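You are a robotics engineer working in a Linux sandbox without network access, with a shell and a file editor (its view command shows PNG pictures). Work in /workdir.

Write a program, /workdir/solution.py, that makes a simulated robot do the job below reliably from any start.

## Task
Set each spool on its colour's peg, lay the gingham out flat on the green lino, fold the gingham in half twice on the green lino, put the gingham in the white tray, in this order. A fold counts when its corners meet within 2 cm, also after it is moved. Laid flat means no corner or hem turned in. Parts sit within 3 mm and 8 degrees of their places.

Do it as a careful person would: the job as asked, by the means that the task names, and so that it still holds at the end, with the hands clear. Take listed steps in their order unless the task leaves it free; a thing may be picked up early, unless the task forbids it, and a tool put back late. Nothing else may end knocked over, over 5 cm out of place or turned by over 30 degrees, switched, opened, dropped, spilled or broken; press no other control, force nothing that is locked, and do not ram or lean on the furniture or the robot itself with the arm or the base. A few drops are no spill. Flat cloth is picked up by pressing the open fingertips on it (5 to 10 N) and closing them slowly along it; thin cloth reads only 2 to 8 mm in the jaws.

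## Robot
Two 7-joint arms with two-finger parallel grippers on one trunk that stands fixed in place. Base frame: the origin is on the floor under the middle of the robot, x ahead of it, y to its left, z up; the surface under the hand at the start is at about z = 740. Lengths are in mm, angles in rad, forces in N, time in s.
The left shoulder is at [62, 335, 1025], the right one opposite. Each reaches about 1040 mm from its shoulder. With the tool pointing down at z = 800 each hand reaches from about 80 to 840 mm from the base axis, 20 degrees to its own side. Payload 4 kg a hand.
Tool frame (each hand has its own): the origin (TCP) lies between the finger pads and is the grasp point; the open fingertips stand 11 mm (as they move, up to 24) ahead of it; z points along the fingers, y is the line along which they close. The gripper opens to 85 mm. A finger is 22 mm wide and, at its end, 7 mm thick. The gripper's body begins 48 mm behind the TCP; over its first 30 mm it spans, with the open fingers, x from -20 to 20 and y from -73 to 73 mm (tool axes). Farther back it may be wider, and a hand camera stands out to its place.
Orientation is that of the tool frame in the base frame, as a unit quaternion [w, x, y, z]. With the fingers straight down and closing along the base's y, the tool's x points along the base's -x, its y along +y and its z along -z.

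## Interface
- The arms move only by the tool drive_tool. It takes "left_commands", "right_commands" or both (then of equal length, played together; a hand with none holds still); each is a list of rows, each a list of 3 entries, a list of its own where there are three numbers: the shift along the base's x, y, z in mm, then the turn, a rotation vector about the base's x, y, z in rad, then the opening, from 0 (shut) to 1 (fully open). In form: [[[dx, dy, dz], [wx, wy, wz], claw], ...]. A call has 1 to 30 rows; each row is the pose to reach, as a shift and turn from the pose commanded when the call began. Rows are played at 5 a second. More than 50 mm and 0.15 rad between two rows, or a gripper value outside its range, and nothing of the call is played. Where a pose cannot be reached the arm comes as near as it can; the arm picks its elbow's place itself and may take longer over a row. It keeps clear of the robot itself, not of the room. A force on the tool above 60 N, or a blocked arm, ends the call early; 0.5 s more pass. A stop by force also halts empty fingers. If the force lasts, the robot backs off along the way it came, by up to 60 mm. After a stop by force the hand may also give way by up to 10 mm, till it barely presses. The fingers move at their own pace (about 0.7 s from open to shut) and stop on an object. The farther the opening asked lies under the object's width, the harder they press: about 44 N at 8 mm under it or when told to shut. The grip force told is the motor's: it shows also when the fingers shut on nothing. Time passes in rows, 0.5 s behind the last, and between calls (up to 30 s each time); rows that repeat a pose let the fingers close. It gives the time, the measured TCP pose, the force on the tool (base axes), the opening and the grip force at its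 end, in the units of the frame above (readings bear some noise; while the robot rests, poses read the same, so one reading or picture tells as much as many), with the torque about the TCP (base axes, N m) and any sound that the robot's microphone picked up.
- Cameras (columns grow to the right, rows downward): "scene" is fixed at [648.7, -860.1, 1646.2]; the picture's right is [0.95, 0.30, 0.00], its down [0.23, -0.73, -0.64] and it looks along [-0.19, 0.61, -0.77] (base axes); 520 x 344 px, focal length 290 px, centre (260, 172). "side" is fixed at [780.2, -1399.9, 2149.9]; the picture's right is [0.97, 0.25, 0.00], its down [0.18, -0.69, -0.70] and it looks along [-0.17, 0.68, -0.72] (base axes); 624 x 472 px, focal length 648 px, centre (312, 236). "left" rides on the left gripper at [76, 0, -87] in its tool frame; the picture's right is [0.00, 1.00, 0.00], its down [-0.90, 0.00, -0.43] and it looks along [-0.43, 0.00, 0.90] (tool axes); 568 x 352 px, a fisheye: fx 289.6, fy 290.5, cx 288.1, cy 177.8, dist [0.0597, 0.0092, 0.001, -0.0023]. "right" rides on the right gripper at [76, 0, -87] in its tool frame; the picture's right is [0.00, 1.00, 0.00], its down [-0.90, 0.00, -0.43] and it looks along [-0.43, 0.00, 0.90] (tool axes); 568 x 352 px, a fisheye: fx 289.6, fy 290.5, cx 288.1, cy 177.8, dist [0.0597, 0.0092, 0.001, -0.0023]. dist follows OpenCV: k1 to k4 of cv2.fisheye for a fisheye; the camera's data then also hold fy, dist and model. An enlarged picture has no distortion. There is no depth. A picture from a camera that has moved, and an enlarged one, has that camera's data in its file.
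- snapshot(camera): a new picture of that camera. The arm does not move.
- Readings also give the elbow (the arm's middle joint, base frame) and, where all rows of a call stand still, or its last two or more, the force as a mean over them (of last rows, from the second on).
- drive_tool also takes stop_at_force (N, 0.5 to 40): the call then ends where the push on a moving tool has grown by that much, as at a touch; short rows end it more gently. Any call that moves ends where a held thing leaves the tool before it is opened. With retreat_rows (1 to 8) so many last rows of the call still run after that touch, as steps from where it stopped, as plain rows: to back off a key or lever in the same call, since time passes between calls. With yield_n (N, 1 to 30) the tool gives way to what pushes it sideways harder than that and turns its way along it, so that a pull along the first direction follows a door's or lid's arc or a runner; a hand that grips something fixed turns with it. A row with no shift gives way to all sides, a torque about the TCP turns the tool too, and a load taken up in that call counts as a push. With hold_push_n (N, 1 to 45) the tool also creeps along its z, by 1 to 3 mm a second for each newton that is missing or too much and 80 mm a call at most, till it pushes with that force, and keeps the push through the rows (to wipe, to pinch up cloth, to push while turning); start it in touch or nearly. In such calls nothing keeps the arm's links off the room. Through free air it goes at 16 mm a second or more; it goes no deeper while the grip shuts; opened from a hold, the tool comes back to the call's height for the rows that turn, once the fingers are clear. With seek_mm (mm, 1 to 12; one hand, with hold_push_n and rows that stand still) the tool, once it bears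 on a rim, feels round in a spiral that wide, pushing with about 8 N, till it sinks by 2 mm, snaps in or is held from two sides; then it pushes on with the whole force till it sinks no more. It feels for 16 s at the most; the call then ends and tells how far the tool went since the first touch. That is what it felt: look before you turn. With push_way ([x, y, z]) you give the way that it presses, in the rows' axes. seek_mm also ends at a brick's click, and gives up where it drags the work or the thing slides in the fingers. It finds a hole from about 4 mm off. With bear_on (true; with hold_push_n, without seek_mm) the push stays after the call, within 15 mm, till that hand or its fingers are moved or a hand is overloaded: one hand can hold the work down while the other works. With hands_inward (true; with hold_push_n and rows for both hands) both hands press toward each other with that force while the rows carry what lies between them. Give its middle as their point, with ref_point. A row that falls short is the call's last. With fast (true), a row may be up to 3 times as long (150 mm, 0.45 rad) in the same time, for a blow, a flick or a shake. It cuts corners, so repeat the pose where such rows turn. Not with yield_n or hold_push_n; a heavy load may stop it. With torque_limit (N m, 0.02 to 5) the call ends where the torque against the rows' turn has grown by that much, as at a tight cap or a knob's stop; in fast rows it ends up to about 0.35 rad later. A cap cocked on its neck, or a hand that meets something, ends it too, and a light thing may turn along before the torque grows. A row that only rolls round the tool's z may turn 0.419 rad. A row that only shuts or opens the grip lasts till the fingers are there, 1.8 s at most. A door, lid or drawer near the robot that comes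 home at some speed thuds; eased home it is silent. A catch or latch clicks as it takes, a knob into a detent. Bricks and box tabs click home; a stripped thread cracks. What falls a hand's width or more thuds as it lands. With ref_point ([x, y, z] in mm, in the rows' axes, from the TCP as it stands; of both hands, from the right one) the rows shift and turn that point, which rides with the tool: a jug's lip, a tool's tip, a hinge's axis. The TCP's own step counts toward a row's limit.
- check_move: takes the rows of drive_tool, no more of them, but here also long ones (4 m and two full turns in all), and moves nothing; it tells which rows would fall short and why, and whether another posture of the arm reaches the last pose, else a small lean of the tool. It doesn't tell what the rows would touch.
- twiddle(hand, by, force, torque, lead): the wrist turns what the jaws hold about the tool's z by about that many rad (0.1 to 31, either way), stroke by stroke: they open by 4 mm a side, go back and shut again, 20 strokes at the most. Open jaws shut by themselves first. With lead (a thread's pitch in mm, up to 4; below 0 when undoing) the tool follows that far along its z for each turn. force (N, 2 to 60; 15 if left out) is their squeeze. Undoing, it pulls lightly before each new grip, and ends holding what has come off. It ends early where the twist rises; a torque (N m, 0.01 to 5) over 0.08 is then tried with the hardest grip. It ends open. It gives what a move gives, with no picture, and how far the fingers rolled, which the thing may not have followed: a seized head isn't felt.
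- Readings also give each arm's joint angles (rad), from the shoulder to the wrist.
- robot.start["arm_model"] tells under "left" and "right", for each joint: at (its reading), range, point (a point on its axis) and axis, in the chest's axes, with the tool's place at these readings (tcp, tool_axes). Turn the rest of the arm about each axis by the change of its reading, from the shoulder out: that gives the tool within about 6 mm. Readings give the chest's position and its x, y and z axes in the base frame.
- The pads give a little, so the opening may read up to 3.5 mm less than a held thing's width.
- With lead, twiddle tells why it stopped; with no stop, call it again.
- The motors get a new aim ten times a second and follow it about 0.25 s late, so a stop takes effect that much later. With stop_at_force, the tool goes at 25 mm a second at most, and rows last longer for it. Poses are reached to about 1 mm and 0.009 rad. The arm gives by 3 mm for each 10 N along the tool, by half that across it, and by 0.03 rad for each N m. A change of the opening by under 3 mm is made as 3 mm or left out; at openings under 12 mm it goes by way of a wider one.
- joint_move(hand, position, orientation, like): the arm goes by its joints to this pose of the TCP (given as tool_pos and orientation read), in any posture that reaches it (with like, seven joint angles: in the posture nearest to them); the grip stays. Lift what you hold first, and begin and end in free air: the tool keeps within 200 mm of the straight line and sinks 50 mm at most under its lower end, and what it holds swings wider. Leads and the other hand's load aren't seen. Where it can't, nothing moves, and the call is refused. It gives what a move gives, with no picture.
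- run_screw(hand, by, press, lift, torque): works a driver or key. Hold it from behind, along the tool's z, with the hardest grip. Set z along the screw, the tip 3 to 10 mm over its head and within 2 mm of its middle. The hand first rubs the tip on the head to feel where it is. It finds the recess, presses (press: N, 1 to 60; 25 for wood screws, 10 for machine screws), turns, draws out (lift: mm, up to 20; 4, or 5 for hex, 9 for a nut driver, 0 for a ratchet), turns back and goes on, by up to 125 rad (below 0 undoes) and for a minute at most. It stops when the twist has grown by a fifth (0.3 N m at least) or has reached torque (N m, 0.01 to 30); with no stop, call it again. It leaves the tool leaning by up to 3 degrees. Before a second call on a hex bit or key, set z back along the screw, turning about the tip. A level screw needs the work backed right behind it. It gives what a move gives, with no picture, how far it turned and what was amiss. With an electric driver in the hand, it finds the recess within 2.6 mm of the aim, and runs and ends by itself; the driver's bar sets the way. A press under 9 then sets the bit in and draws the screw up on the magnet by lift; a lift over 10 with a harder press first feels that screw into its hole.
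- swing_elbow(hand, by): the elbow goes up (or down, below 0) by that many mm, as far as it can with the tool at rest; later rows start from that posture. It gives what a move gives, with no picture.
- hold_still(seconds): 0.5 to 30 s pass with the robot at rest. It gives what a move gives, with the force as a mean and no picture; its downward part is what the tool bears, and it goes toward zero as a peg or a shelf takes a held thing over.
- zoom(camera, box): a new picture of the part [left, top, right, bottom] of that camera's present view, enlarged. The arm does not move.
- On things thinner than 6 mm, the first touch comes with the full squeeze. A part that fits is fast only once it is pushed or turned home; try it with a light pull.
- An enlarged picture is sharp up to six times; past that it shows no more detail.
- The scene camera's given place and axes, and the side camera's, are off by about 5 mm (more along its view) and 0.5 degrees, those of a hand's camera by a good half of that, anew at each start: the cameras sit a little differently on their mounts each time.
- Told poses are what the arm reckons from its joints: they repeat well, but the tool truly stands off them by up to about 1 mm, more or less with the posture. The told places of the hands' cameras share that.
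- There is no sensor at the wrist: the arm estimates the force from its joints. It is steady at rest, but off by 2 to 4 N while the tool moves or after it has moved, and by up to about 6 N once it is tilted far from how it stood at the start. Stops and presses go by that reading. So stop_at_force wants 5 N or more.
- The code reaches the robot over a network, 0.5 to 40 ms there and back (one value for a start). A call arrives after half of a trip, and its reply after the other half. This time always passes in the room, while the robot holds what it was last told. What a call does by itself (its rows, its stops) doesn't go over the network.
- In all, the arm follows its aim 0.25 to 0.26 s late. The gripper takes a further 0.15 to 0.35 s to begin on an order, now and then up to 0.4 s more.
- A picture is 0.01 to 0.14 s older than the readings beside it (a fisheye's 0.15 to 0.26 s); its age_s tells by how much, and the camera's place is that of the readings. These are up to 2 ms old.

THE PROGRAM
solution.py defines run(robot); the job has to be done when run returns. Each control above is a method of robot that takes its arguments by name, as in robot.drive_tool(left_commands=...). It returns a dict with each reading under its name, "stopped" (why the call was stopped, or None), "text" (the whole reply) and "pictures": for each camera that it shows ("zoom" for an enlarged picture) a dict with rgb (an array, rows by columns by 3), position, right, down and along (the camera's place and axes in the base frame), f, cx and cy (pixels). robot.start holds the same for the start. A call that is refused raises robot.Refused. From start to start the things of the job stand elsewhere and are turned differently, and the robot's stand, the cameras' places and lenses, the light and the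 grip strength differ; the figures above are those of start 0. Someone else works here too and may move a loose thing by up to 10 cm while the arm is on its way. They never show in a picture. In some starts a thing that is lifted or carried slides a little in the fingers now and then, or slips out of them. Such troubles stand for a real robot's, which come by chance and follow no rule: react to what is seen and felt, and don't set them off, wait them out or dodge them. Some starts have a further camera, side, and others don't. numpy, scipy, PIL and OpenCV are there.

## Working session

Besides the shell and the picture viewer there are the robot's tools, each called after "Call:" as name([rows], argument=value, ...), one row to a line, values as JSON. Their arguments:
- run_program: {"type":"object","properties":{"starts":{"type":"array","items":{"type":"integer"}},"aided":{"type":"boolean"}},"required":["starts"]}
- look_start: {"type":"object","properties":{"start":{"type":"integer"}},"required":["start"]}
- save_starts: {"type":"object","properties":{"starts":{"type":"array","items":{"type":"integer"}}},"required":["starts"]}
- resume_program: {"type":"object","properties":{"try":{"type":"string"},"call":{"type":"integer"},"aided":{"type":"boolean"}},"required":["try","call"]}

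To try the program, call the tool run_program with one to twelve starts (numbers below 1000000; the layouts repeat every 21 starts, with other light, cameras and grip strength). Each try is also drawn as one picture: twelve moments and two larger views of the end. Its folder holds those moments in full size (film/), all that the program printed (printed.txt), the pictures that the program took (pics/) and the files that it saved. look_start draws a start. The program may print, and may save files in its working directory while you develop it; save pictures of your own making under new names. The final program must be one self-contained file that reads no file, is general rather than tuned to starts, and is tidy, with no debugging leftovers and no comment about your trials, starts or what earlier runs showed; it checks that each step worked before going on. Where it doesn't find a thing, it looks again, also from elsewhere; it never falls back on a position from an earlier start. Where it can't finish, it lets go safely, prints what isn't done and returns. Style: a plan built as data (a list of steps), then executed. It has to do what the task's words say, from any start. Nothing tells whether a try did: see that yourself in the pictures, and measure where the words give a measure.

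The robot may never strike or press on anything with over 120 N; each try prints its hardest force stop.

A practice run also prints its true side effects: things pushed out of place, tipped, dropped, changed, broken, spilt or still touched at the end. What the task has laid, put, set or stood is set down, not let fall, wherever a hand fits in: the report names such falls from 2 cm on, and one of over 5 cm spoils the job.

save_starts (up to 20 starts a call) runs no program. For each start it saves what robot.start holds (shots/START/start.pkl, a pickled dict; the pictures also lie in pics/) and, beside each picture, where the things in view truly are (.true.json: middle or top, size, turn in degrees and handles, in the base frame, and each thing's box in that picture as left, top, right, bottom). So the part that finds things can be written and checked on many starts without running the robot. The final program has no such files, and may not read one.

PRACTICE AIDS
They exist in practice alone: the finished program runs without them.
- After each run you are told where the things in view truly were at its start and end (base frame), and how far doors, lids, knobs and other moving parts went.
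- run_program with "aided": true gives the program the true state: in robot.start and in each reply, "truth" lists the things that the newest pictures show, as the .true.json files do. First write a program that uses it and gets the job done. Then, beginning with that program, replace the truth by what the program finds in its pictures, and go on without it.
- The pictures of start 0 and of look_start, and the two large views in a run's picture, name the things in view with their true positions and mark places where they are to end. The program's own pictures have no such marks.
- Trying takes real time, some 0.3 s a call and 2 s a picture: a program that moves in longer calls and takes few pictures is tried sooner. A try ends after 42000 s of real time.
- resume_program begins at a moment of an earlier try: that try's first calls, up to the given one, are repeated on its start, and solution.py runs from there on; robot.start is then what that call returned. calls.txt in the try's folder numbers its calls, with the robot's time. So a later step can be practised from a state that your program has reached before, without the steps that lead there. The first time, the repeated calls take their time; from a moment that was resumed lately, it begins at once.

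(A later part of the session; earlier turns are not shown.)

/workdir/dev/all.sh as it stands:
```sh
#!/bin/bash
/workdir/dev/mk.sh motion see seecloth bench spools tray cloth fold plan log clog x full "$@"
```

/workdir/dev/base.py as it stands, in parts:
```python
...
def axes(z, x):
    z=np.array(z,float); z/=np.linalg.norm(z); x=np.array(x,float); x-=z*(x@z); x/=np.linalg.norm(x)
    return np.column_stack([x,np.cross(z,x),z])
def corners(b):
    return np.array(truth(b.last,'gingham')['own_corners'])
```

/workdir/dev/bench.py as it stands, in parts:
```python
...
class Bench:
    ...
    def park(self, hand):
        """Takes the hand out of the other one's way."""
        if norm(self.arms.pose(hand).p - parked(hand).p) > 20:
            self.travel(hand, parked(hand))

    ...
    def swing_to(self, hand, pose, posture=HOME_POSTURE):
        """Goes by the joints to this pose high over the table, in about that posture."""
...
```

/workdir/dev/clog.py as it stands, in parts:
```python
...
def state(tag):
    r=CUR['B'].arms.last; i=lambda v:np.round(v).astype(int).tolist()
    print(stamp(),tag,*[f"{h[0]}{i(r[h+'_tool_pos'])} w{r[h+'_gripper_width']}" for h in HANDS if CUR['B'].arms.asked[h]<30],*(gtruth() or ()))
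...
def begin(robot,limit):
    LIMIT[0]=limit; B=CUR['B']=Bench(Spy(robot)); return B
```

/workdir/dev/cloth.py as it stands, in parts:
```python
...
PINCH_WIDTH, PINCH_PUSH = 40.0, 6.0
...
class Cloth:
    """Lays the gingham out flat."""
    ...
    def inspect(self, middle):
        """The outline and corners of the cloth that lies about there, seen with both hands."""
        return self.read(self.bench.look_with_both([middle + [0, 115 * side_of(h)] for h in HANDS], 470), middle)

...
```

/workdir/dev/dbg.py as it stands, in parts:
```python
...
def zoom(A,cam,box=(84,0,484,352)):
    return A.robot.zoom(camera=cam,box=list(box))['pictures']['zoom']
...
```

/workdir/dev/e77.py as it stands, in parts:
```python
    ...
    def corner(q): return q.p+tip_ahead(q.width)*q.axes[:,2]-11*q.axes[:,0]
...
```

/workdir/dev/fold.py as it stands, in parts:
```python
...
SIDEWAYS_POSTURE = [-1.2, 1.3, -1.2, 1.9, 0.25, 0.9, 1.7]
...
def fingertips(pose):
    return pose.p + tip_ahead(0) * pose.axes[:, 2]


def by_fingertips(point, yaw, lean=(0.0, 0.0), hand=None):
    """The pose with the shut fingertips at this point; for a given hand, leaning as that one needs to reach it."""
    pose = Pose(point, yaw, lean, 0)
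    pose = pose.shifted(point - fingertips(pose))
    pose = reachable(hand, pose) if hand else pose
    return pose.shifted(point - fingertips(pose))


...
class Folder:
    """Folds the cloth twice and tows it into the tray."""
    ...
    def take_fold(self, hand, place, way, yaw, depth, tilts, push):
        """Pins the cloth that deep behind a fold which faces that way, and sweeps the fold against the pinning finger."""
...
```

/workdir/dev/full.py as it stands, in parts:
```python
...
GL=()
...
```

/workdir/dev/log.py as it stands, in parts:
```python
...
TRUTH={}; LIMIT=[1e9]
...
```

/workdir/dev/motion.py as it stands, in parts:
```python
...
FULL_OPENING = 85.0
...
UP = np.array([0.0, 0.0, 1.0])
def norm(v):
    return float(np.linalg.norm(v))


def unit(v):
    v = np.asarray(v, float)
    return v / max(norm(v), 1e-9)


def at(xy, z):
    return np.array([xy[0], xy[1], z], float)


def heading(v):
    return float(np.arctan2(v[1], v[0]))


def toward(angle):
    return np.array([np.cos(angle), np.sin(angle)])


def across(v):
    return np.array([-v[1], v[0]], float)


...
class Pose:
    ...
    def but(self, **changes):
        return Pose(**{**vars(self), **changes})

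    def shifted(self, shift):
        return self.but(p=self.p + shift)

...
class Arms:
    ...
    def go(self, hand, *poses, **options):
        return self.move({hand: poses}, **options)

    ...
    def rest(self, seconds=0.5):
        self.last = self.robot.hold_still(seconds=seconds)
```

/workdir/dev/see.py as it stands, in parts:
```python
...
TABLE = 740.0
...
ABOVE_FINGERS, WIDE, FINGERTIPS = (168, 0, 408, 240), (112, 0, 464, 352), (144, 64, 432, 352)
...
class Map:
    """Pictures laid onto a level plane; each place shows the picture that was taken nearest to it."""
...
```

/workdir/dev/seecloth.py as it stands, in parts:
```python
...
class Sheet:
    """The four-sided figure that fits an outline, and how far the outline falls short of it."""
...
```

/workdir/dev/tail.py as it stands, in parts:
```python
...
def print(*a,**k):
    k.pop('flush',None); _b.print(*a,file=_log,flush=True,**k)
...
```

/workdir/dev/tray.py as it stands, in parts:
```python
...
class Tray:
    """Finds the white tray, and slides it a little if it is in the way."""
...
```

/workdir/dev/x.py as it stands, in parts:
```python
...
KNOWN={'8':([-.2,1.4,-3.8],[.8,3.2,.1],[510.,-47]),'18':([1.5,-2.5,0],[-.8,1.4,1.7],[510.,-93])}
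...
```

View /workdir/view/m.png

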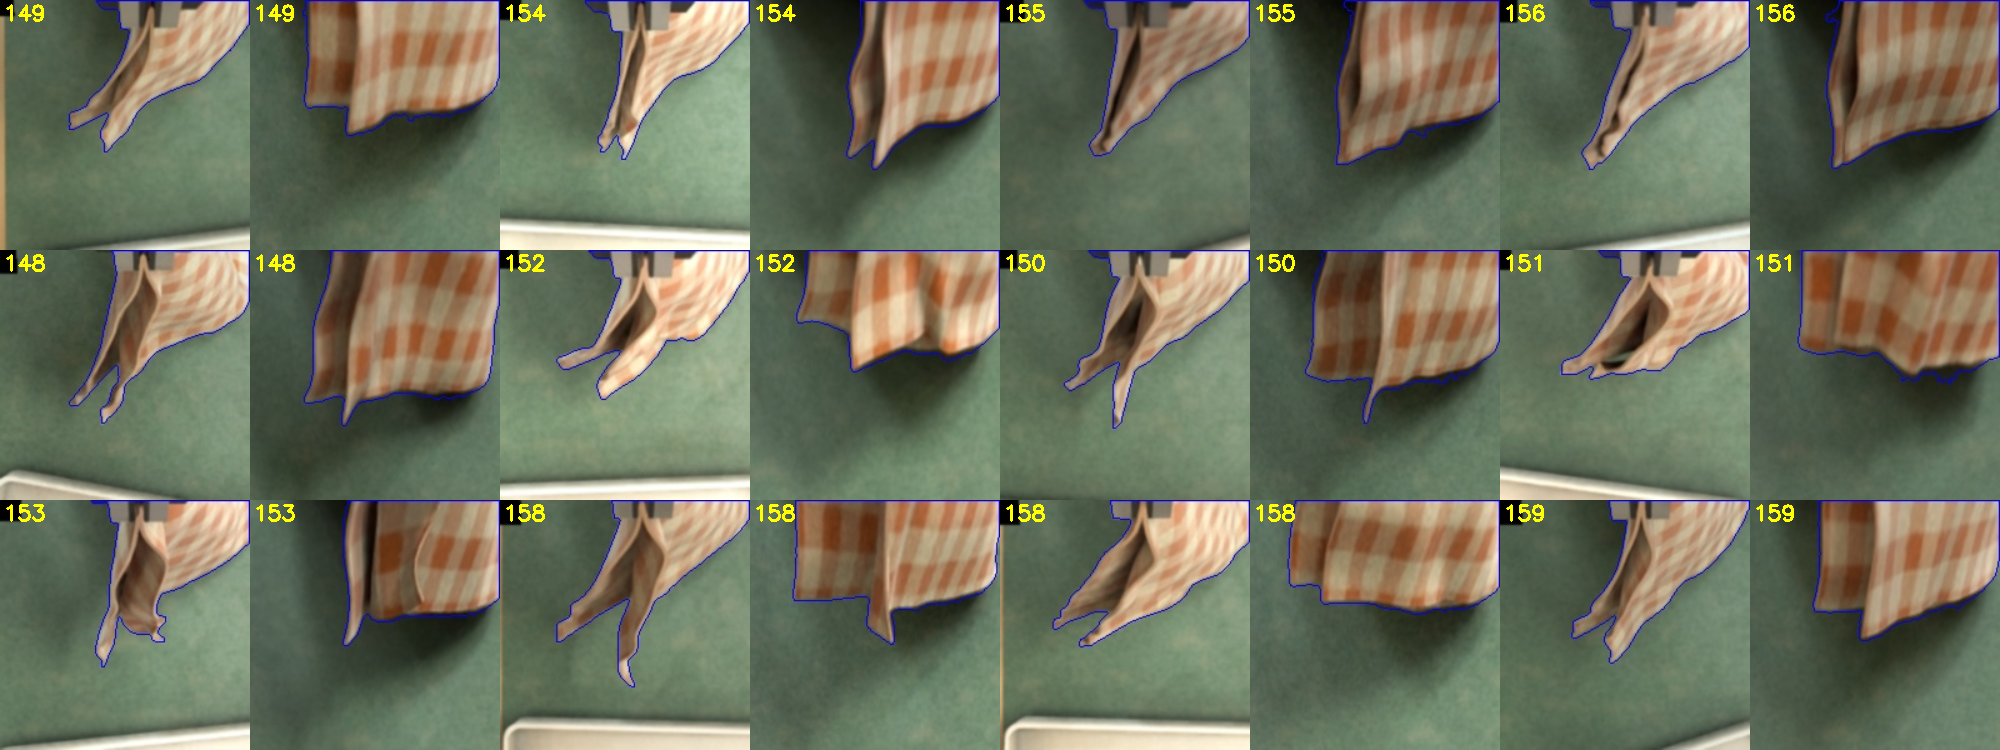

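```bash
cd /workdir; cat dev/h.py dev/log.py dev/e82.py dev/e85.py dev/r.sh dev/tail.py dev/mk.sh; cat dev/motion.py
```

```text
import sys,json,glob,cv2,os,re,numpy as np
src=''.join(open(f'/workdir/dev/{n}.py').read() for n in 'motion see seecloth bench spools tray cloth fold'.split()); exec(src)
np.set_printoptions(precision=2,suppress=True,linewidth=170)
def load(f):
    d=json.load(open(f[:-3]+'json')); d['rgb']=cv2.imread(f)[:,:,::-1]; return Picture(d,(0,0,0),gains(f,d))
def gains(f,d): return white_balance(d['rgb'])
def zooms(run):
    C=[int(l.split()[0]) for l in open(f'/workdir/runs/{run}/calls.txt') if l.rstrip().endswith('zoom')]
    F=sorted(glob.glob(f'/workdir/runs/{run}/pics/*zoom.png'),key=lambda f:int(os.path.basename(f)[:-9]))
    return dict(zip(C[-len(F):],F))
def aim(p): return p.onto(p.eye+100*(p.axes[2]+p.axes[1]*(284-p.centre[1])/p.f),TABLE)
def maps(run,kind='v'):
    Z=zooms(run)
    for f in sorted(glob.glob(f'/workdir/runs/{run}/{kind}[0-9]*.jpg')):
        n=int(os.path.basename(f)[1:-4]); size=cv2.imread(f).shape[0]
        if n not in Z or size>700: continue
        P=[load(Z[k]) for k in ((n-2,n) if size==660 else (n,)) if k in Z]
        yield n,P,np.mean([aim(p) for p in P],0),size/2
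def grid(T,cols,out='/workdir/view/m.png'):
    T=T+[T[0]*0]*(-len(T)%cols); cv2.imwrite(out,np.vstack([np.hstack(T[i:i+cols]) for i in range(0,len(T),cols)]))
def pic(view,size,tag='',outlines=()):
    im=np.ascontiguousarray(view.rgb[:,:,::-1].clip(0,255).astype(np.uint8))
    for o in outlines: cv2.polylines(im,[np.round((o-view.origin)/view.grain).astype(np.int32)],True,(255,0,0),2)
    return cv2.putText(cv2.resize(im[::-1],(size,size),interpolation=cv2.INTER_AREA),tag,(2,14),0,0.5,(0,0,255),2)

import time, pickle
np.set_printoptions(precision=1,suppress=True,linewidth=170)
TRUTH={}; LIMIT=[1e9]
class Spy:
    def __init__(self,robot): self.r=robot; self.start=robot.start; self.Refused=robot.Refused; self.n=0; self.keep(robot.start)
    def keep(self,r):
        for t in r.get('truth') or []: TRUTH[t['name']]=t
        if 'clock' in r: TRUTH['clock']=r['clock']
        for h in HANDS:
            if h+'_elbow' in r and r[h+'_elbow'][2]<960: print(stamp(),'ELBOW',h,r[h+'_elbow'])
        return r
    def __getattr__(self,k):
        f=getattr(self.r,k)
        def g(**kw):
            if TRUTH.get('clock',0)>LIMIT[0]: raise SystemExit
            self.n+=1; TRUTH['call']=self.n; return self.keep(f(**kw))
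        return g
def stamp(): return f"[{TRUTH.get('call',0)} t{TRUTH.get('clock',0):.0f}]"
def note(S,spool,grasp,room):
    T=[(norm(np.array(t['centre'][:2])-spool.xy),n,t) for n,t in TRUTH.items() if 'spool' in n]
    tr=''
    if T: _,n,t=min(T); tr=f"{n[:5]} T{t['tilt']} z{t['centre'][2]} err{spool.xy-t['centre'][:2]}"
    print(stamp(),'spool',spool.xy,None if spool.axis is None else round(np.degrees(heading(spool.axis))),tr,grasp.use,'yaw',round(grasp.pose.yaw,2),'lean',grasp.lean,'w',grasp.width,'room',round(room,1))
_move=Arms.move
def _m(self,paths,**kw):
    ok=_move(self,paths,**kw)
    if not ok and not ('stop_at_force' in kw and self.last['stopped'] and 'as much as' in self.last['stopped']):
        print(stamp(),'  NOT OK',{h:(np.round(p[-1].p),round(p[-1].yaw,2),np.round(p[-1].lean,2),np.round(self.pose(h).p),round(self.pose(h).yaw,2),self.last[h+'_joint angles']) for h,p in paths.items()},str(self.last['stopped'])[:160],[l[:200] for l in self.last['text'].split('\n') if not l.startswith(('left_','right_','chest','clock')) and 'joints allow' not in l][:2])
    return ok
Arms.move=_m
def run(robot):
    global GL; GL=()
    B=begin(robot,3000); l,r,p=KNOWN[os.getcwd().split('start')[-1]]; B.offsets={'left':np.array(l),'right':np.array(r)}
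    B.arms.rest(); B.survey(); S=Spools(B); B.park('right'); S.find_stand()
    T=Tray(B); C=Cloth(B,S,T); F=Folder(C,T); C.make_room()
    cf=F.check_fold
    def soft(o):
        try: cf(o)
        except Trouble: print('REJECT')
    F.check_fold=soft
    if TC()[:,0].max()>600:
        C.sheet=Sheet(C.find()[0]); state(f'flat {C.sheet.sides}'); F.fold_once()
    else:
        C.sheet=Sheet(C.inspect(np.array([440.,-47]))[0]); state(f'strip {C.sheet.sides}')
    F.fold_twice(); F.put_away()
def eye(B,hand,box=WIDE):
    cv2.imwrite(f"p{TRUTH.get('call',0):03d}.jpg",cv2.resize(B.robot.zoom(camera=hand,box=list(box))['pictures']['zoom']['rgb'][:,:,::-1],(330,330),interpolation=cv2.INTER_AREA))
def run(robot):
    B=begin(robot,3000); l,r,p=KNOWN['8']; B.offsets={'left':np.array(l),'right':np.array(r)}
    B.arms.rest(); T=Tray(B); C=Cloth(B,None,T); F=Folder(C,T); A=B.arms
    C.place,C.strip,C.near_end,C.far_end=np.array([510.,-47]),(-269.,173.),308.,780.; T.middle,T.way=np.array([478.,-430]),toward(np.radians(-73.5))
    v=Map([B.look('right',np.array([430.,-10]),400,box=WIDE)],TABLE+6,(430,-10),160)
    C.sheet=Sheet(v.outlines(v.gingham(v.xy[...,0]<308))[0]); state(f'{miss()}')
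    F.fold_way,F.depth,F.breadth=toward(-np.pi/2),178.,186.
    near=F.tow(VAR[RUN],3.6); state(f'END {miss()} {near}')
    top(Map([B.look('right',near,330,box=WIDE)],TABLE+8,near,140,.5))
VAR={222:59,223:59,224:52,225:52}
#!/bin/bash
# short logs and pictures of runs
cd /workdir; date; F=""
for r in "$@"; do echo "-- $r"; grep -E "strip|hem|pinched|hang|FOLD|TRAY|Trouble|could|Error|NOT OK" runs/${r}_start*/log.txt | cut -c1-190 | head -14
F="$F $(ls runs/${r}_start*/[vpt][0-9]*.jpg | awk -F/ '{print substr($3,2) " " $0}' | sort | cut -d' ' -f2 | head -${M:-12})"; done
python3 - $F <<'P'
import cv2,numpy as np,sys
import os; T=[]; S=int(os.environ.get("S",240))
for f in sys.argv[1:]:
    i=cv2.imread(f)
    if '/v' in f: i=i[170:-170,170:-170]
    for k in range(round(i.shape[1]/i.shape[0])): T.append(cv2.resize(i[:,k*i.shape[0]:(k+1)*i.shape[0]],(S,S),interpolation=cv2.INTER_AREA))
import os; n=int(os.environ.get("N",8)); T+=[T[0]*0]*(-len(T)%n); cv2.imwrite('view/m.png',np.vstack([np.hstack(T[i:i+n]) for i in range(0,len(T),n)]))
P

import builtins as _b, traceback as _tb
_log=open('log.txt','w')
def print(*a,**k):
    k.pop('flush',None); _b.print(*a,file=_log,flush=True,**k)
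_run=run
def run(robot):
    try: _run(robot)
    except SystemExit: print('ABORT')
    except Exception: print(_tb.format_exc()); _b.print('EXC')
#!/bin/bash
cd /workdir; f=""; for n in "$@"; do f="$f dev/$n.py"; done
cat $f dev/tail.py > solution.py && python3 -m py_compile solution.py && date
import collections
import contextlib
import itertools

import cv2
import numpy as np
from scipy.spatial.transform import Rotation

HANDS = ("left", "right")
SHOULDER = {"left": np.array([62.0, 335.0, 1025.0]), "right": np.array([62.0, -335.0, 1025.0])}
UPPER_ARM, FOREARM, HAND_LENGTH = 421.0, 314.0, 310.0
FULL_OPENING = 85.0
DOWN = np.diag([-1.0, 1.0, -1.0])
CAMERA_AT = np.array([76.0, 0.0, -87.0])
UP = np.array([0.0, 0.0, 1.0])


def norm(v):
    return float(np.linalg.norm(v))


def unit(v):
    v = np.asarray(v, float)
    return v / max(norm(v), 1e-9)


def at(xy, z):
    return np.array([xy[0], xy[1], z], float)


def heading(v):
    return float(np.arctan2(v[1], v[0]))


def toward(angle):
    return np.array([np.cos(angle), np.sin(angle)])


def across(v):
    return np.array([-v[1], v[0]], float)


def wrap(angle, period=2 * np.pi):
    return (angle + period / 2) % period - period / 2


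def rotation(vector):
    return Rotation.from_rotvec(vector).as_matrix()


def other(hand):
    return HANDS[hand == "left"]


def side_of(hand):
    return np.sign(SHOULDER[hand][1])


def tip_ahead(width):
    """How far the fingertips stand ahead of the TCP at this opening."""
    return float(np.sqrt(57.15 ** 2 - (width / 2 - 4.9) ** 2) - 32.8)


class Pose:
    """A hand's place, its yaw (not wrapped), the way and angle its tips lean, and its opening."""

    def __init__(self, p, yaw, lean=(0.0, 0.0), width=FULL_OPENING):
        self.p, self.yaw = np.array(p, float), float(yaw)
        self.lean, self.width = np.array(lean, float), float(width)

    @property
    def axes(self):
        return rotation([self.lean[1], -self.lean[0], 0]) @ rotation([0, 0, self.yaw]) @ DOWN

    def but(self, **changes):
        return Pose(**{**vars(self), **changes})

    def shifted(self, shift):
        return self.but(p=self.p + shift)

    def blend(self, goal, t):
        return Pose(**{k: v + t * (vars(goal)[k] - v) for k, v in vars(self).items()})


def split_axes(axes):
    """The yaw and lean of a tool frame."""
    z = axes[:, 2]
    lean = unit(z[:2]) * np.arccos(np.clip(-z[2], -1, 1))
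    upright = rotation([lean[1], -lean[0], 0]).T @ axes
    return heading(-upright[:, 0]), lean


def mid_yaw(hand, p):
    """The yaw at which the wrist's last joint stands in the middle of its range."""
    return heading(np.asarray(p)[:2] - SHOULDER[hand][:2]) + np.pi


def easy_yaw(hand, p, yaw, period=np.pi):
    """Of the yaws that are alike, the one that leaves the wrist most room."""
    middle = mid_yaw(hand, p)
    return middle + wrap(yaw - middle, period)


def in_reach(hand, pose, margin=30.0):
    z = pose.axes[:, 2]
    arm = pose.p - HAND_LENGTH * z - SHOULDER[hand]
    d = norm(arm)
    if not 265 < d < UPPER_ARM + FOREARM - margin:
        return False
    along = (d * d + UPPER_ARM ** 2 - FOREARM ** 2) / (2 * d)
    elbow = along * arm / d + np.sqrt(UPPER_ARM ** 2 - along ** 2) * unit(UP - arm * arm[2] / d ** 2)
    return unit(arm - elbow) @ z > np.cos(1.9)


def reachable(hand, pose):
    """The pose, with the tips leaning away from the shoulder as far as the arm needs."""
    outward = unit(pose.p[:2] - SHOULDER[hand][:2])
    for angle in np.arange(0, 1.3, 0.03):
        trial = pose.but(lean=pose.lean + angle * outward)
        if in_reach(hand, trial):
            return trial
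    return pose


class Arms:
    """Moves the hands through absolute poses."""

    def __init__(self, robot):
        self.robot, self.last = robot, robot.start
        self.asked = {h: 0.0 if self.last[h + "_finger_force"] > 5 else self.opening(h) for h in HANDS}

    def opening(self, hand):
        return min(float(self.last[hand + "_gripper_width"]), FULL_OPENING)

    def force(self, hand):
        return np.array(self.last[hand + "_force"], float)

    def pose(self, hand):
        w, x, y, z = self.last[hand + "_orientation"]
        yaw, lean = split_axes(Rotation.from_quat([x, y, z, w]).as_matrix())
        p = self.last[hand + "_tool_pos"]
        roll = self.last[hand + "_joint angles"][6] * (1 if hand == "left" else -1)
        guess = mid_yaw(hand, p) - roll
        return Pose(p, guess + wrap(yaw - guess), lean, self.asked[hand])

    def move(self, paths, step=45.0, turn=0.14, **options):
        """Takes each hand through its list of poses; the lists are equally long and played together."""
        now = {h: self.pose(h) for h in paths}
        rows = {h: [] for h in paths}
        for goals in zip(*paths.values()):
            legs = [(now[h], goal) for h, goal in zip(paths, goals)]
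            count = max(self.rows_needed(a, b, step, turn) for a, b in legs)
            for h, (a, b) in zip(paths, legs):
                rows[h] += [a.blend(b, (i + 1) / count) for i in range(count)]
                now[h] = b
        for first in range(0, len(next(iter(rows.values()))), 30):
            part = {h: rows[h][first:first + 30] for h in paths}
            self.last = self.robot.drive_tool(**{h + "_commands": self.encode(h, part[h]) for h in paths}, **options)
            self.asked.update({h: part[h][-1].width for h in paths})
            if self.last["stopped"]:
                return False
            if "hold_push_n" not in options and any(norm(self.pose(h).p - part[h][-1].p) > 8 for h in paths):
                return False
        return True

    @staticmethod
    def rows_needed(a, b, step, turn):
        tilt, roll = norm(b.lean - a.lean), abs(b.yaw - a.yaw)
        upright = max(norm(a.lean), norm(b.lean)) < 0.5
        angle = np.hypot(tilt, roll) * 1.05 if upright else tilt + roll
        return int(max(1, np.ceil(norm(b.p - a.p) / step), np.ceil(angle / turn)))

    def encode(self, hand, poses):
        base = self.pose(hand)
        return [[(q.p - base.p).tolist(), Rotation.from_matrix(q.axes @ base.axes.T).as_rotvec().tolist(),
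                 float(np.clip(q.width / FULL_OPENING, 0, 1))] for q in poses]

    def go(self, hand, *poses, **options):
        return self.move({hand: poses}, **options)

    def grip(self, widths):
        self.move({h: [self.pose(h).but(width=w)] for h, w in widths.items()})

    def rest(self, seconds=0.5):
        self.last = self.robot.hold_still(seconds=seconds)
```

```bash
cd /workdir
cat dev/bench.py; cat dev/seecloth.py | sed -n 60,122p; grep -n "place\|tray" runs/226_start8/log.txt | head
```

```text
# ---------------------------------------------------------------- the hands at the table

LOOK_LEAN = 0.245
CLEAR_Z = TABLE + 125
HOME_POSTURE = [-0.3, 0.25, -0.25, 1.55, 0.05, 1.38, 0.0]


class Trouble(Exception):
    """A move or a grip did not go as it should."""


def hand_shape(pose):
    """Balls (x, y, z, radius) that fill the hand."""
    half, tip = pose.width / 2, tip_ahead(pose.width)
    finger = [(x, half + 4.5, tip - back, 4.5) for x in (-7, 0, 7) for back in (4.5, 12)]
    finger += [(x, half + 8, tip - back, 8) for x in (-4, 4) for back in (22, 34)]
    finger += [(0, half + 16, -28, 16), (0, 25 + half / 2, -55, 22)]
    body = [(0, 0, -70, 25), (0, 0, -105, 45), (0, 0, -150, 48), (0, 0, -200, 48), (0, 0, -260, 50),
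            (76, 0, -98, 28), (50, 0, -125, 28), (-45, 0, -135, 26)]
    balls = np.concatenate([finger, np.array(finger) * [1, -1, 1, 1], body])
    return np.column_stack([pose.p + balls[:, :3] @ pose.axes.T, balls[:, 3]])


def clearance(view, levels, pose):
    """The hand's least distance from the things in levels, which maps a height to the distance from those that high."""
    balls, least = hand_shape(pose), 1e3
    for height, distance in levels.items():
        over = np.maximum(balls[:, 2] - height, 0)
        low = over < balls[:, 3]
        if low.any():
            least = min(least, (view.at(distance, balls[low, :2]) - np.sqrt(balls[low, 3] ** 2 - over[low] ** 2)).min())
    return least


def eye_pose(hand, xy, height, yaw=None, width=FULL_OPENING):
    """The pose in which the hand's camera looks down on this place from that height over the table."""
    yaw = mid_yaw(hand, xy) if yaw is None else easy_yaw(hand, xy, yaw)
    pose = Pose((0, 0, 0), yaw, -LOOK_LEAN * toward(yaw), width)
    pose = pose.but(p=at(xy, TABLE + height) - pose.axes @ CAMERA_AT)
    wrist = pose.p - HAND_LENGTH * pose.axes[:, 2] - SHOULDER[hand]
    return pose.shifted(unit(wrist) * (np.clip(norm(wrist), 285, 690) - norm(wrist)))


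def parked(hand):
    place = np.array([400.0, side_of(hand) * 480, TABLE + 330])
    return Pose(place, mid_yaw(hand, place))


class Bench:
    """The robot's hands and cameras, and what they have seen of the table."""

    def __init__(self, robot):
        self.robot, self.arms = robot, Arms(robot)
        self.offsets, self.gains = {hand: np.zeros(3) for hand in HANDS}, {}
        self.overview, self.table = [], None

    def move(self, paths, **options):
        if not self.arms.move(paths, **options):
            raise Trouble(self.arms.last["stopped"] or "a pose is out of reach")

    def go(self, hand, *poses, **options):
        self.move({hand: poses}, **options)

    def travel(self, hand, goal, height=CLEAR_Z):
        """Goes to the goal by a way that stays over what is on the table."""
        now = self.arms.pose(hand)
        rise, fall = (pose.but(p=at(pose.p, max(pose.p[2], height))) for pose in (now, goal))
        steps = [rise] if now.p[2] < height - 5 else []
        steps += [within_reach(hand, rise.blend(fall, t)) for t in (0.25, 0.5, 0.75)] + [fall]
        if goal.p[2] < height:
            steps += [fall.blend(goal, t) for t in (0.4, 0.7, 0.88, 1)]
        self.go(hand, *steps)

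    def travel_both(self, goals):
        """Takes the hands to their goals together, over what is on the table."""
        paths = {}
        for hand, goal in goals.items():
            rise, fall = (pose.but(p=at(pose.p, max(pose.p[2], CLEAR_Z))) for pose in (self.arms.pose(hand), goal))
            paths[hand] = [within_reach(hand, rise.blend(fall, t)) for t in (0, 0.25, 0.5, 0.75)]
            paths[hand] += [fall, fall.blend(goal, 0.5), fall.blend(goal, 0.85), goal]
        self.move(paths)

    def picture(self, hand, box=ABOVE_FINGERS):
        self.arms.rest()
        shot = self.robot.zoom(camera=hand, box=list(box))["pictures"]["zoom"]
        if hand not in self.gains:
            self.gains[hand] = white_balance(shot["rgb"])
        return Picture(shot, self.offsets[hand], self.gains[hand])

    def look(self, hand, xy, height, yaw=None, box=ABOVE_FINGERS):
        self.travel(hand, eye_pose(hand, xy, height, yaw))
        return self.picture(hand, box)

    def park(self, hand):
        """Takes the hand out of the other one's way."""
        if norm(self.arms.pose(hand).p - parked(hand).p) > 20:
            self.travel(hand, parked(hand))

    def lift_clear(self, hand):
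        """Raises the hand well over everything on the table, its fingers pointing down."""
        now = self.arms.pose(hand)
        if now.p[2] < TABLE + 240:
            first = now.but(p=now.p + 45 * UP, lean=now.lean * min(1, 0.8 / max(norm(now.lean), 0.1)))
            middle = mid_yaw(hand, now.p)
            high = Pose(at(now.p, TABLE + 260), np.clip(now.yaw, middle - 2, middle + 2), width=now.width)
            self.arms.go(hand, first, reachable(hand, within_reach(hand, high)))

    def swing_to(self, hand, pose, posture=HOME_POSTURE):
        """Goes by the joints to this pose high over the table, in about that posture."""
        self.lift_clear(hand)
        x, y, z, w = Rotation.from_matrix(pose.axes).as_quat()
        for _ in range(2):
            with contextlib.suppress(self.robot.Refused):
                self.arms.last = self.robot.joint_move(hand=hand, position=pose.p.tolist(), orientation=[w, x, y, z], like=posture)
                return
            print(stamp(), "REFUSED", hand, pose.p)  # dev
            self.arms.go(hand, pose)

    def go_home(self):
        for hand in HANDS:
            self.lift_clear(hand)
        for hand in sorted(HANDS, key=lambda h: self.arms.pose(h).p[0]):
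            self.swing_to(hand, parked(hand))

    def untwist(self):
        """Goes home if an arm has worked itself into a twisted posture."""
        for hand in HANDS:
            _, shoulder, upper_arm, _, forearm, wrist, _ = self.arms.last[hand + "_joint angles"]
            if max(abs(upper_arm), abs(forearm)) > 1.2 or wrist < 0 or shoulder < -0.45:
                print(stamp(), "untwist", hand, self.arms.last[hand + "_joint angles"])  # dev
                return self.go_home()

    def look_with_both(self, places, height):
        """A wide picture from each hand, the cameras on the inner side."""
        self.travel_both({hand: eye_pose(hand, xy, height, np.pi / 2 + np.pi * (hand == "right"))
                          for hand, xy in zip(HANDS, places)})
        return [self.picture(hand, WIDE) for hand in HANDS]

    def survey(self):
        """Looks the whole table over and finds the lino."""
        self.map_table(self.look_with_both(((530, 330), (530, -230)), 500) +
                       self.look_with_both(((530, 50), (530, -510)), 500))

    def get_ready(self):
        self.go_home()
        self.survey()
        self.calibrate()

    def calibrate(self):
        """Measures where the hands' cameras sit, against bare lino."""
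        for hand in HANDS:
            self.park(other(hand))
            reach = np.linalg.norm(self.table.xy - SHOULDER[hand][:2], axis=-1)
            aim = self.free_place(self.table, (480, 0), (reach < 570) & (self.table.xy[..., 0] > 380)) + [60, 0]
            self.travel(hand, Pose(at(aim, TABLE + 130), easy_yaw(hand, aim, np.pi, 2 * np.pi)))
            self.offsets[hand] = camera_offset(self.picture(hand, FINGERTIPS))
        for hand, picture in zip(itertools.cycle(HANDS), self.overview):
            picture.eye = picture.eye + self.offsets[hand] @ picture.axes
        self.map_table(self.overview)
        self.park("right")

    def map_table(self, pictures):
        self.overview, self.table = pictures, Map(pictures, TABLE, (540, -85), np.array([400, 640]), 2.0)
        view = self.table
        patches = [patch for patch in view.outlines(view.grown(view.grown(view.lino, -8), 8)) if area(patch) > 60 ** 2]
        if not patches or area(patches[0]) < 300 ** 2:
            raise Trouble("the green lino is not in sight")
        self.lino = view.filled(cv2.boxPoints(cv2.minAreaRect(np.vstack(patches).astype(np.float32))))

    def on_lino(self, xy, margin=0.0):
        return self.table.at(self.table.grown(self.lino, margin), xy) > 0.5

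    def free_place(self, view, near, allowed, ignored=False):
        """A place on the lino with plenty of room round it, drawn toward near."""
        bare = view.grown(view.grown(view.lino | ignored, 3), -3) & self.on_lino(view.xy)
        merit = np.minimum(view.distance(~bare), 130) - 0.15 * np.linalg.norm(view.xy - near, axis=-1)
        return view.xy[np.unravel_index(np.where(allowed, merit, -1e4).argmax(), merit.shape)]


def within_reach(hand, pose):
    """The pose, raised if that takes the wrist far enough from the shoulder."""
    wrist = pose.p - HAND_LENGTH * pose.axes[:, 2] - SHOULDER[hand]
    return pose.shifted(UP * max(np.sqrt(max(275 ** 2 - wrist[:2] @ wrist[:2], 0)) - wrist[2], 0) * (norm(wrist) < 275))


def stripes(view, xy, way, inward, depth):
    """The stripes that run inward from this place, as a wave along that way: 1j if one begins there, -1j if one ends."""
    places = lattice(np.linspace(-CHECK, CHECK, 44, endpoint=False), np.arange(4, depth))
    return np.mean(tint_at(view, xy + places @ np.array([way, inward])) * np.exp(2j * np.pi * places[:, 0] / CHECK))


def find_corners(view, outline):
    """The outline's tips, those most like a true corner first."""
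    points = evenly(outline)
    ahead, behind = (np.roll(points, k, 0) - points for k in (-22, 22))
    angle = np.arctan2(ahead[:, 0] * behind[:, 1] - ahead[:, 1] * behind[:, 0], np.sum(ahead * behind, 1)) % (2 * np.pi)
    sharpest = np.min([np.roll(angle, k) for k in range(-22, 23)], 0)
    corners = []
    for i in np.flatnonzero((angle <= sharpest) & (angle < 2.4)):
        def edges(first, last):
            return [fit_edge(points[(i + s * np.arange(first, last)) % len(points)]) for s in (1, -1)]

        (a, e, stray_e), (b, f, stray_f) = edges(7, 44)
        meet = crossing(a, e, b, f)
        blunt = np.linalg.norm(points - meet, axis=1).min()
        xy = meet if blunt < 7 else points[i]
        shape = np.exp(-(e @ f / 0.45) ** 2 - (max(stray_e, stray_f) / 2.5) ** 2 - (max(blunt - 2.5, 0) / 5) ** 2)
        beside = lattice([-9], np.arange(-9, 30, 3))
        free = view.at(view.seen & (view.warmth < 0.11), xy + np.vstack([beside, beside[:, ::-1]]) @ np.array([e, f]))
        hems = [Hem(middle + way * (FROM_SIDE - (middle - xy) @ way), way, s * across(way))
                for s, (middle, way, _) in zip((1, -1), edges(20, 75))]
        corners.append(Corner(xy, hems, shape * free.mean() ** 2 * checks_along(view, xy, (e, f))))
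    return sorted(corners, key=lambda corner: -corner.quality)


class Sheet:
    """The four-sided figure that fits an outline, and how far the outline falls short of it."""

    def __init__(self, outline):
        points = evenly(outline)
        corners = cv2.boxPoints(cv2.minAreaRect(points.astype(np.float32))).astype(float)
        corners = np.array(sorted(corners, key=lambda corner: heading(corner - points.mean(0))))
        for band in (40, 15, 8):
            lines = []
            for a, b in zip(corners, np.roll(corners, -1, 0)):
                along, inside = (points - a) @ (b - a) / norm(b - a) ** 2, (points - a) @ across(unit(b - a))
                near = (abs(along - 0.5) < 0.42) & (abs(inside) < band)
                lines.append(fit_edge(points[near])[:2] if near.sum() > 30 else (a, unit(b - a)))
            corners = np.array([crossing(*lines[i - 1], *lines[i]) for i in range(4)])
        self.corners, self.middle, self.area = corners, corners.mean(0), area(outline)
        self.sides = np.linalg.norm(np.roll(corners, -1, 0) - corners, axis=1)
        rims = [np.linspace(corners[i - 1], corners[i], 80) for i in range(4)]
        self.flaw = -min(cv2.pointPolygonTest(points.astype(np.float32), tuple(p), True) for p in np.vstack(rims))

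    def is_flat(self):
        return self.sides.min() > SIDE - 12 and self.flaw < 8 and 0.995 < self.area / SIDE ** 2 < 1.1

    def edge_middles(self, way):
        """The middles of the four edges, counterclockwise from the one that lies that way."""
        middles = (self.corners + np.roll(self.corners, -1, 0)) / 2
        return np.roll(middles, -np.argmax(middles @ way), 0)

    def extent(self, way):
        """The lengths of the two sides that run most nearly that way."""
        first = np.argmax((np.roll(self.corners, -1, 0) - self.corners) @ way / self.sides)
        return self.sides[[first, first - 2]]
1:[25 t363] place [510. -47.] (np.float64(-269.0), np.float64(173.0)) 308.0 780.0
2:[29 t371] tray [ 478.5 -429.6] -73.39748651708409 {'name': 'white tray', 'centre': [476.0, -430.0, 755.0], 'size': [260.0, 260.0, 30.0], 'yaw': -73.0, 'tilt': 0, 'foot_top_z': [740.0, 770.0]}
```

```bash
cd /workdir; sed -n '/^class Picture/,/^def find_/p' dev/see.py | head -150; cat dev/tray.py
```

```text
class Picture:
    """An enlarged picture of a hand's camera, which truly sits off its told place by offset."""

    def __init__(self, shot, offset, gains):
        self.rgb = np.minimum(shot["rgb"] * gains, 255).astype(np.float32)
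        self.axes = np.array([shot["right"], shot["down"], shot["along"]])
        self.eye = np.array(shot["position"]) + np.array(offset) @ self.axes
        self.f, self.centre = shot["f"], np.array([shot["cx"], shot["cy"]])

    def sample(self, points):
        """The colours at these points, and whether each shows in the picture clear of the fingers."""
        seen_from = (points - self.eye) @ self.axes.T
        slopes = seen_from[..., :2] / np.maximum(seen_from[..., 2:], 1)
        pixels = slopes * self.f + self.centre
        inside = np.all((pixels > 1) & (pixels < len(self.rgb) - 2), -1)
        clear = (slopes[..., 1] < 0.11) | ((abs(slopes[..., 0]) < 0.27) & (slopes[..., 1] < 0.55))
        return lookup(self.rgb, pixels), inside & clear

    def onto(self, point, z):
        """Where the line of sight through this point crosses the height z."""
        ray = point - self.eye
        return (self.eye + ray * (z - self.eye[2]) / ray[2])[:2]


def camera_offset(picture):
    """How far a hand's camera sits off its told place (its own axes), from the outline of the open pads."""
    half, tip, face = 11.3, 9.7, 42.6
    edge = [((x, face, tip), (0, 0, 1)) for x in np.linspace(-7, 7, 8)]
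    edge += [((-half, face, z), (-1, 0, 0)) for z in np.linspace(tip - 24, tip - 4, 8)]
    edge += [((half, face + y, tip), (0.3, 0, 0.3)) for y in np.linspace(0.5, 2.5, 6)]
    points, outward = np.concatenate([edge, np.array(edge) * [1, -1, 1]]).transpose(1, 0, 2)
    light = np.log(blur(picture.rgb[..., 1], 1.5) + 10)

    def light_at(places, offsets):
        seen = ((places - CAMERA_AT) @ CAMERA_AXES.T)[None] - offsets[:, None]
        return lookup(light, seen[..., :2] / seen[..., 2:] * picture.f + picture.centre)

    best = np.zeros(3)
    for span, count, step in ((9, 29, 2.5), (1.5, 13, 1.2), (0.5, 11, 1.0)):
        offsets = best + lattice(*[np.linspace(-span, span, count)] * 3)
        contrast = light_at(points + step * outward, offsets) - light_at(points - step * outward, offsets)
        best = offsets[np.clip(contrast, -0.2, 0.6).mean(1).argmax()]
    return best


def lino_colour(*samples):
    """The lino's colour in the first of these sets of colours that shows enough of it."""
    for rgb in samples:
        red, green, blue = rgb.T
        greenish = (green > 0.54 * (red + blue)) & (abs(red / (green + 1) - 0.85) < 0.23) & (abs(blue / (green + 1) - 0.8) < 0.17)
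        if (greenish & (green > 40)).sum() > 0.03 * len(rgb):
            return np.median(rgb[greenish & (green > 40)], 0)
    return LINO


def white_balance(rgb):
    """The gains that take the colour cast out of a camera, from a picture that shows the lino."""
    gains = LINO / lino_colour(np.asarray(rgb, np.float32)[::3, ::3].reshape(-1, 3))
    return gains / gains.min()


class Map:
    """Pictures laid onto a level plane; each place shows the picture that was taken nearest to it."""

    def __init__(self, pictures, z, middle, half, grain=1.0):
        self.z, self.grain, self.origin = z, grain, np.array(middle[:2], float) - half
        xs, ys = (self.origin[i] + np.arange(0, 2 * np.broadcast_to(half, 2)[i], grain) for i in (0, 1))
        self.xy = np.stack(np.meshgrid(xs, ys), -1)
        points = np.dstack([self.xy, np.full(self.xy.shape[:2], z)])
        self.rgb, best = np.zeros(points.shape, np.float32), np.full(points.shape[:2], np.inf)
        ground = np.ones_like(self.rgb)
        for picture in pictures:
            rgb, seen = picture.sample(points)
            far = np.linalg.norm(points - picture.eye, axis=-1)
            better = seen & (far < best)
            self.rgb[better], best[better] = rgb[better], far[better]
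            ground[better] = lino_colour(rgb[seen][::7], picture.rgb[::5, ::5].reshape(-1, 3))
        self.seen = np.isfinite(best)
        self.rgb = blur(self.rgb, 0.7) + 1
        self.hue, self.saturation, self.light = cv2.split(cv2.cvtColor(self.rgb, cv2.COLOR_RGB2HSV))
        self.ground = blur(ground, 0.7) + 1
        tint = np.log(self.rgb / self.ground)
        self.shade = np.exp(tint[..., 1])
        glare = (self.rgb[..., 0] > 248) | ((self.rgb[..., 0] > 215) & (self.shade > 1.26))
        self.warmth = np.maximum(tint[..., 0] - tint[..., 1], np.where(glare, 0.2, -np.inf)).astype(np.float32)
        self.lino = self.seen & self.hued(65, 195, 0.05) & (self.warmth < 0.11) & (self.shade > 0.3)

    def hued(self, low, high, saturation):
        return ((self.hue - low) % 360 < (high - low) % 360) & (self.saturation > saturation)

    def colour(self, name):
        """Where the map shows this colour of thread or disc."""
        return self.seen & {
            "red": self.hued(335, 14, 0.35),
            "green": self.hued(95, 165, 0.3) & (self.warmth < -0.17),
            "blue": self.hued(200, 250, 0.35),
            "yellow": self.hued(39, 72, 0.4),
            "black": (self.saturation < 0.25) & (self.shade < 0.72) & (self.warmth > 0.08),
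        }[name]

    def at(self, image, xy):
        xy = np.asarray(xy, float)
        return lookup(image.astype(np.float32), (np.atleast_2d(xy) - self.origin) / self.grain).reshape(
            xy.shape[:-1] + image.shape[2:])

    def distance(self, mask):
        """How far each place is from the mask."""
        return np.minimum(cv2.distanceTransform((~mask).astype(np.uint8), cv2.DIST_L2, 5), 1e4) * self.grain

    def grown(self, mask, by):
        return self.distance(mask) <= by if by > 0 else self.distance(~mask) > -by

    def box(self, middle, way, half_length, half_width):
        offset = self.xy - middle
        return (abs(offset @ way) <= half_length) & (abs(offset @ across(way)) <= half_width)

    def spot(self, middle, radius):
        return np.linalg.norm(self.xy - middle, axis=-1) <= radius

    def outlines(self, mask):
        """The outline of each patch in the mask, the largest first."""
        found, _ = cv2.findContours(mask.astype(np.uint8), cv2.RETR_EXTERNAL, cv2.CHAIN_APPROX_NONE)
        return [self.origin + c[:, 0] * self.grain for c in sorted(found, key=cv2.contourArea, reverse=True)]

    def filled(self, outline):
        mask = np.zeros(self.seen.shape, np.uint8)
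        cv2.fillPoly(mask, [np.round((outline - self.origin) / self.grain).astype(np.int32)], 1)
        return mask > 0

    def gingham(self, wood=False):
        """Where the map shows cloth with orange and pale checks; where wood is known to lie, only well inside the checks."""
        warm = self.seen & (self.warmth > 0.11) & (self.shade > 0.35)
        orange = warm & self.hued(8, 36, 0.2) & (self.saturation > blur(self.saturation, 9 / self.grain) + 0.12)
        pale = warm & (self.shade > 0.9) & (self.saturation < blur(self.saturation, 9 / self.grain) - 0.08)
        checked = np.minimum(blur(orange, 12 / self.grain), blur(pale, 12 / self.grain)) > 0.07
        core = self.grown(self.grown(checked & warm, -14), 14)
        cloth = warm & self.grown(core, 14) & (self.grown(core, -10) | np.logical_not(wood))
        return np.any([self.filled(outline) for outline in self.outlines(cloth)] + [np.zeros_like(cloth)], 0)


def area(outline):
    return cv2.contourArea(outline.astype(np.float32))


def hull(outline):
    return cv2.convexHull(outline.astype(np.float32))[:, 0].astype(float)


def centroid(outline):
    moments = cv2.moments(outline.astype(np.float32))


# ---------------------------------------------------------------- the tray

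TRAY_HALF, TRAY_INSIDE, TRAY_RIM, TRAY_PLAY = 130.0, 126.0, TABLE + 30, 42.0


def whiteness(view):
    return view.seen & (view.saturation < 0.25) & (view.rgb[..., 2] > 1.15 * view.ground[..., 2])


def fit_tray(view, near):
    """The middle of the white square that lies about there and the way its sides run, most nearly along -y; or None."""
    white, side = blur(whiteness(view), 1.5), np.linspace(-100, 100, 9)
    best = np.array([near[0], near[1], -np.pi / 2])
    for span, swing, gap in ((104, np.pi / 4, 11), (10, 0.1, 3), (2, 0.02, 1.5)):
        trials = best + lattice(*[np.linspace(-limit, limit, 27) for limit in (span, span, swing)])
        cos, sin = np.cos(trials[:, 2:]), np.sin(trials[:, 2:])

        def share(half):
            u, v = np.vstack([lattice(side, [-half, half]), lattice([-half, half], side)]).T
            return view.at(white, trials[:, None, :2] + np.stack([cos * u - sin * v, sin * u + cos * v], -1)).mean(1)

        contrast = share(TRAY_HALF - gap) - share(TRAY_HALF + gap)
        if gap > 10 and contrast.max() < 0.45:
            return None
        best = trials[contrast.argmax()]
    return best[:2], toward(wrap(best[2] + np.pi / 2, np.pi / 2) - np.pi / 2)


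class Tray:
    """Finds the white tray, and slides it a little if it is in the way."""

    def __init__(self, bench):
        self.bench, self.arms = bench, bench.arms
        self.middle, self.way, self.picture, self.slid = None, None, None, False

    def find(self):
        """Looks at the tray from straight above."""
        bench = self.bench
        table = bench.table
        depth = table.distance(~whiteness(table)) * bench.lino
        brightest = table.xy[np.unravel_index(depth.argmax(), depth.shape)]
        bench.park("left")
        for place in [self.middle] * (self.middle is not None) + [brightest] + list(lattice((420, 620), (-450, -250, -50))):
            for _ in range(3):
                self.picture = bench.look("right", place, 430, box=WIDE)
                found = fit_tray(Map([self.picture], TRAY_RIM, place, 290), place)
                if not found:
                    break
                if norm(found[0] - place) < 45:
                    self.middle, self.way = found
                    return
                place = found[0]
        raise Trouble("the tray is not in sight")

    def slide(self, by):
        """Pushes the tray that far along its sides, with both open fingers on its wall."""
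        hand, wall = "right", self.middle - (TRAY_HALF + 11) * self.way
        pose = Pose(at(wall, TABLE + 12 + tip_ahead(FULL_OPENING)), easy_yaw(hand, wall, heading(self.way)))
        self.bench.travel(hand, pose.shifted(at(-16 * self.way, 0)))
        self.slid = True
        self.arms.go(hand, pose.shifted(at(by * self.way, 0)), stop_at_force=20)
        self.bench.go(hand, *[self.arms.pose(hand).shifted(at(-10 * self.way, rise)) for rise in (0, 60)])

    def overhang(self, outline):
        """How far the outline reaches beyond the inside of the tray."""
        return abs((outline - self.middle) @ np.array([self.way, across(self.way)]).T).max() - TRAY_INSIDE
```

```bash
cd /workdir; cat >> dev/full.py <<'E'
def eye(B,hand,box=WIDE):
    im=B.robot.zoom(camera=hand,box=list(box))['pictures']['zoom']['rgb'][:,:,::-1]
    cv2.imwrite(f"p{TRUTH.get('call',0):03d}.jpg",cv2.resize(im,(330,330),interpolation=cv2.INTER_AREA))
SCENES={'8':([510.,-47],(-269.,173.),308.,[478.,-430],-73.5)}
def setup(robot):
    s=os.getcwd().split('start')[-1]; B=begin(robot,3000); l,r,p=KNOWN[s]; B.offsets={'left':np.array(l),'right':np.array(r)}
    B.arms.rest(); T=Tray(B); C=Cloth(B,None,T); F=Folder(C,T); q=SCENES[s]
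    C.place,C.strip,C.near_end,C.far_end=np.array(q[0]),q[1],q[2],780.; T.middle,T.way=np.array(q[3]),toward(np.radians(q[4]))
    B.table=Map([],TABLE,(540,-85),np.array([400,640]),2.0); L=q[1][1]-258; C.wood=(B.table.xy[...,0]<q[2])|(B.table.xy[...,1]<L-470); B.lino=~C.wood
    return B,C,F,B.arms
E
cat > dev/e86.py <<'E'
def run(robot):
    global GL; GL=('side',)
    B,C,F,A=setup(robot)
    C.sheet=sheet=Sheet(C.inspect(np.array([440.,-47]))[0]); state(f'strip {sheet.corners.tolist()}')
    B.park('right')
    end,other_end=(sheet.corners[np.argmin(sheet.corners@[1,s])] for s in (1,-1)); K=sheet.corners[np.argmax(sheet.corners@[1,-1])]
    along=unit(other_end-end)
    F.take_fold('left',end+13*along,across(along),heading(along),20,(.17,.17),PINCH_PUSH)
    H=fingertips(A.pose('left'))[:2]; d=unit(other_end-K); foot=K+(H-K)@d*d; r=norm(H-foot); u=unit(H-foot); print(H,K,r)
    def left(deg,extra): 
        f=np.radians(deg); return by_fingertips(at(foot+(r+extra)*np.cos(f)*u,TABLE+(r+extra)*np.sin(f)),np.pi/2,(0.45*np.cos(f),-.25),'left')
    B.go('left',left(20,0),left(35,0),step=20)
    pose=by_fingertips(at(K+[-40,0],TABLE+50),np.pi+1.55,1.2*toward(1.55)).but(width=FULL_OPENING); wait=pose.shifted(-110*pose.axes[:,2])
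    B.swing_to('right',wait.shifted(100*UP),SIDEWAYS_POSTURE); B.go('right',wait)
    for deg,extra in ((45,0),(60,0),(60,12),(75,12),(75,22),(88,22),(88,32)):
        B.go('left',left(deg,extra),step=15); state(f'hang {deg} {extra}'); eye(B,'right'); eye(B,'left')
E
dev/all.sh e86
```

```text
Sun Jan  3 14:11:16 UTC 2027
```

Call:
resume_program(try="214_start8", call=165, aided=true)

```text
start 8: the program ran to its end; ended at 361 s after 36 calls; force stops 0; side effects: cover fabric is still touched; picture: runs/228_start8/film.png
truly, at the start (base frame, mm): red linen spool middle [493.0, 207.0, 769.0], turned -90.0 degrees; green linen spool middle [641.0, 231.0, 769.0], turned -14.0 degrees; blue linen spool middle [373.0, 207.0, 769.0], turned -90.0 degrees; yellow linen spool middle [433.0, 207.0, 769.0], turned -90.0 degrees; black linen spool middle [553.0, 207.0, 769.0], turned -90.0 degrees; gingham middle [778.0, 235.0, 759.0], its own corners [[781.0, 200.0, 742.0], [794.0, 108.0, 756.0], [798.0, 100.0, 763.0], [672.0, 289.0, 741.0]], 27% lying open; green lino top [590.0, -85.0, 740.0], turned -90.0 degrees; fabric tray top [476.0, -430.0, 744.0], turned -73.0 degrees; thread stand middle [493.0, 295.0, 772.0], turned -90.0 degrees; thread board middle [493.0, 255.0, 744.0], turned -90.0 degrees; white tray middle [476.0, -430.0, 755.0], turned -73.0 degrees; yellow painting t-shirt middle [766.0, -410.0, 775.0], its own corners (two of the hem, then the upper outer ends) [[847.0, -415.0, 742.0], [771.0, -433.0, 741.0], [750.0, -312.0, 741.0], [827.0, -483.0, 743.0]], the middle of its top edge [674.0, -357.0, 742.0], 17% lying open
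truly, at the end (base frame, mm): red linen spool middle [493.0, 207.0, 769.0], turned -90.0 degrees; green linen spool middle [672.0, 236.0, 754.0], turned -90.0 degrees; blue linen spool middle [373.0, 207.0, 769.0], turned -90.0 degrees; yellow linen spool middle [433.0, 207.0, 769.0], turned -90.0 degrees; black linen spool middle [553.0, 207.0, 769.0], turned -90.0 degrees; gingham middle [473.0, -38.0, 783.0], its own corners [[530.0, 128.0, 742.0], [482.0, -206.0, 751.0], [499.0, -216.0, 758.0], [534.0, 120.0, 748.0]], 29% lying open; green lino top [590.0, -85.0, 740.0], turned -90.0 degrees; fabric tray top [476.0, -430.0, 744.0], turned -73.0 degrees; white tray middle [476.0, -430.0, 755.0], turned -73.0 degrees; yellow painting t-shirt middle [766.0, -410.0, 775.0], its own corners (two of the hem, then the upper outer ends) [[847.0, -415.0, 742.0], [771.0, -433.0, 741.0], [750.0, -312.0, 741.0], [827.0, -483.0, 743.0]], the middle of its top edge [674.0, -357.0, 742.0], 17% lying open; wing nut middle [627.0, -620.0, 751.0], turned -10.0 degrees; black collar middle [595.0, -665.0, 746.0], turned -90.0 degrees; wing nut middle [692.0, -620.0, 751.0], turned 7.0 degrees; black collar middle [660.0, -665.0, 746.0], turned -90.0 degrees; wing nut middle [757.0, -620.0, 751.0], turned -2.0 degrees; black collar middle [725.0, -665.0, 746.0], turned -90.0 degrees
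```

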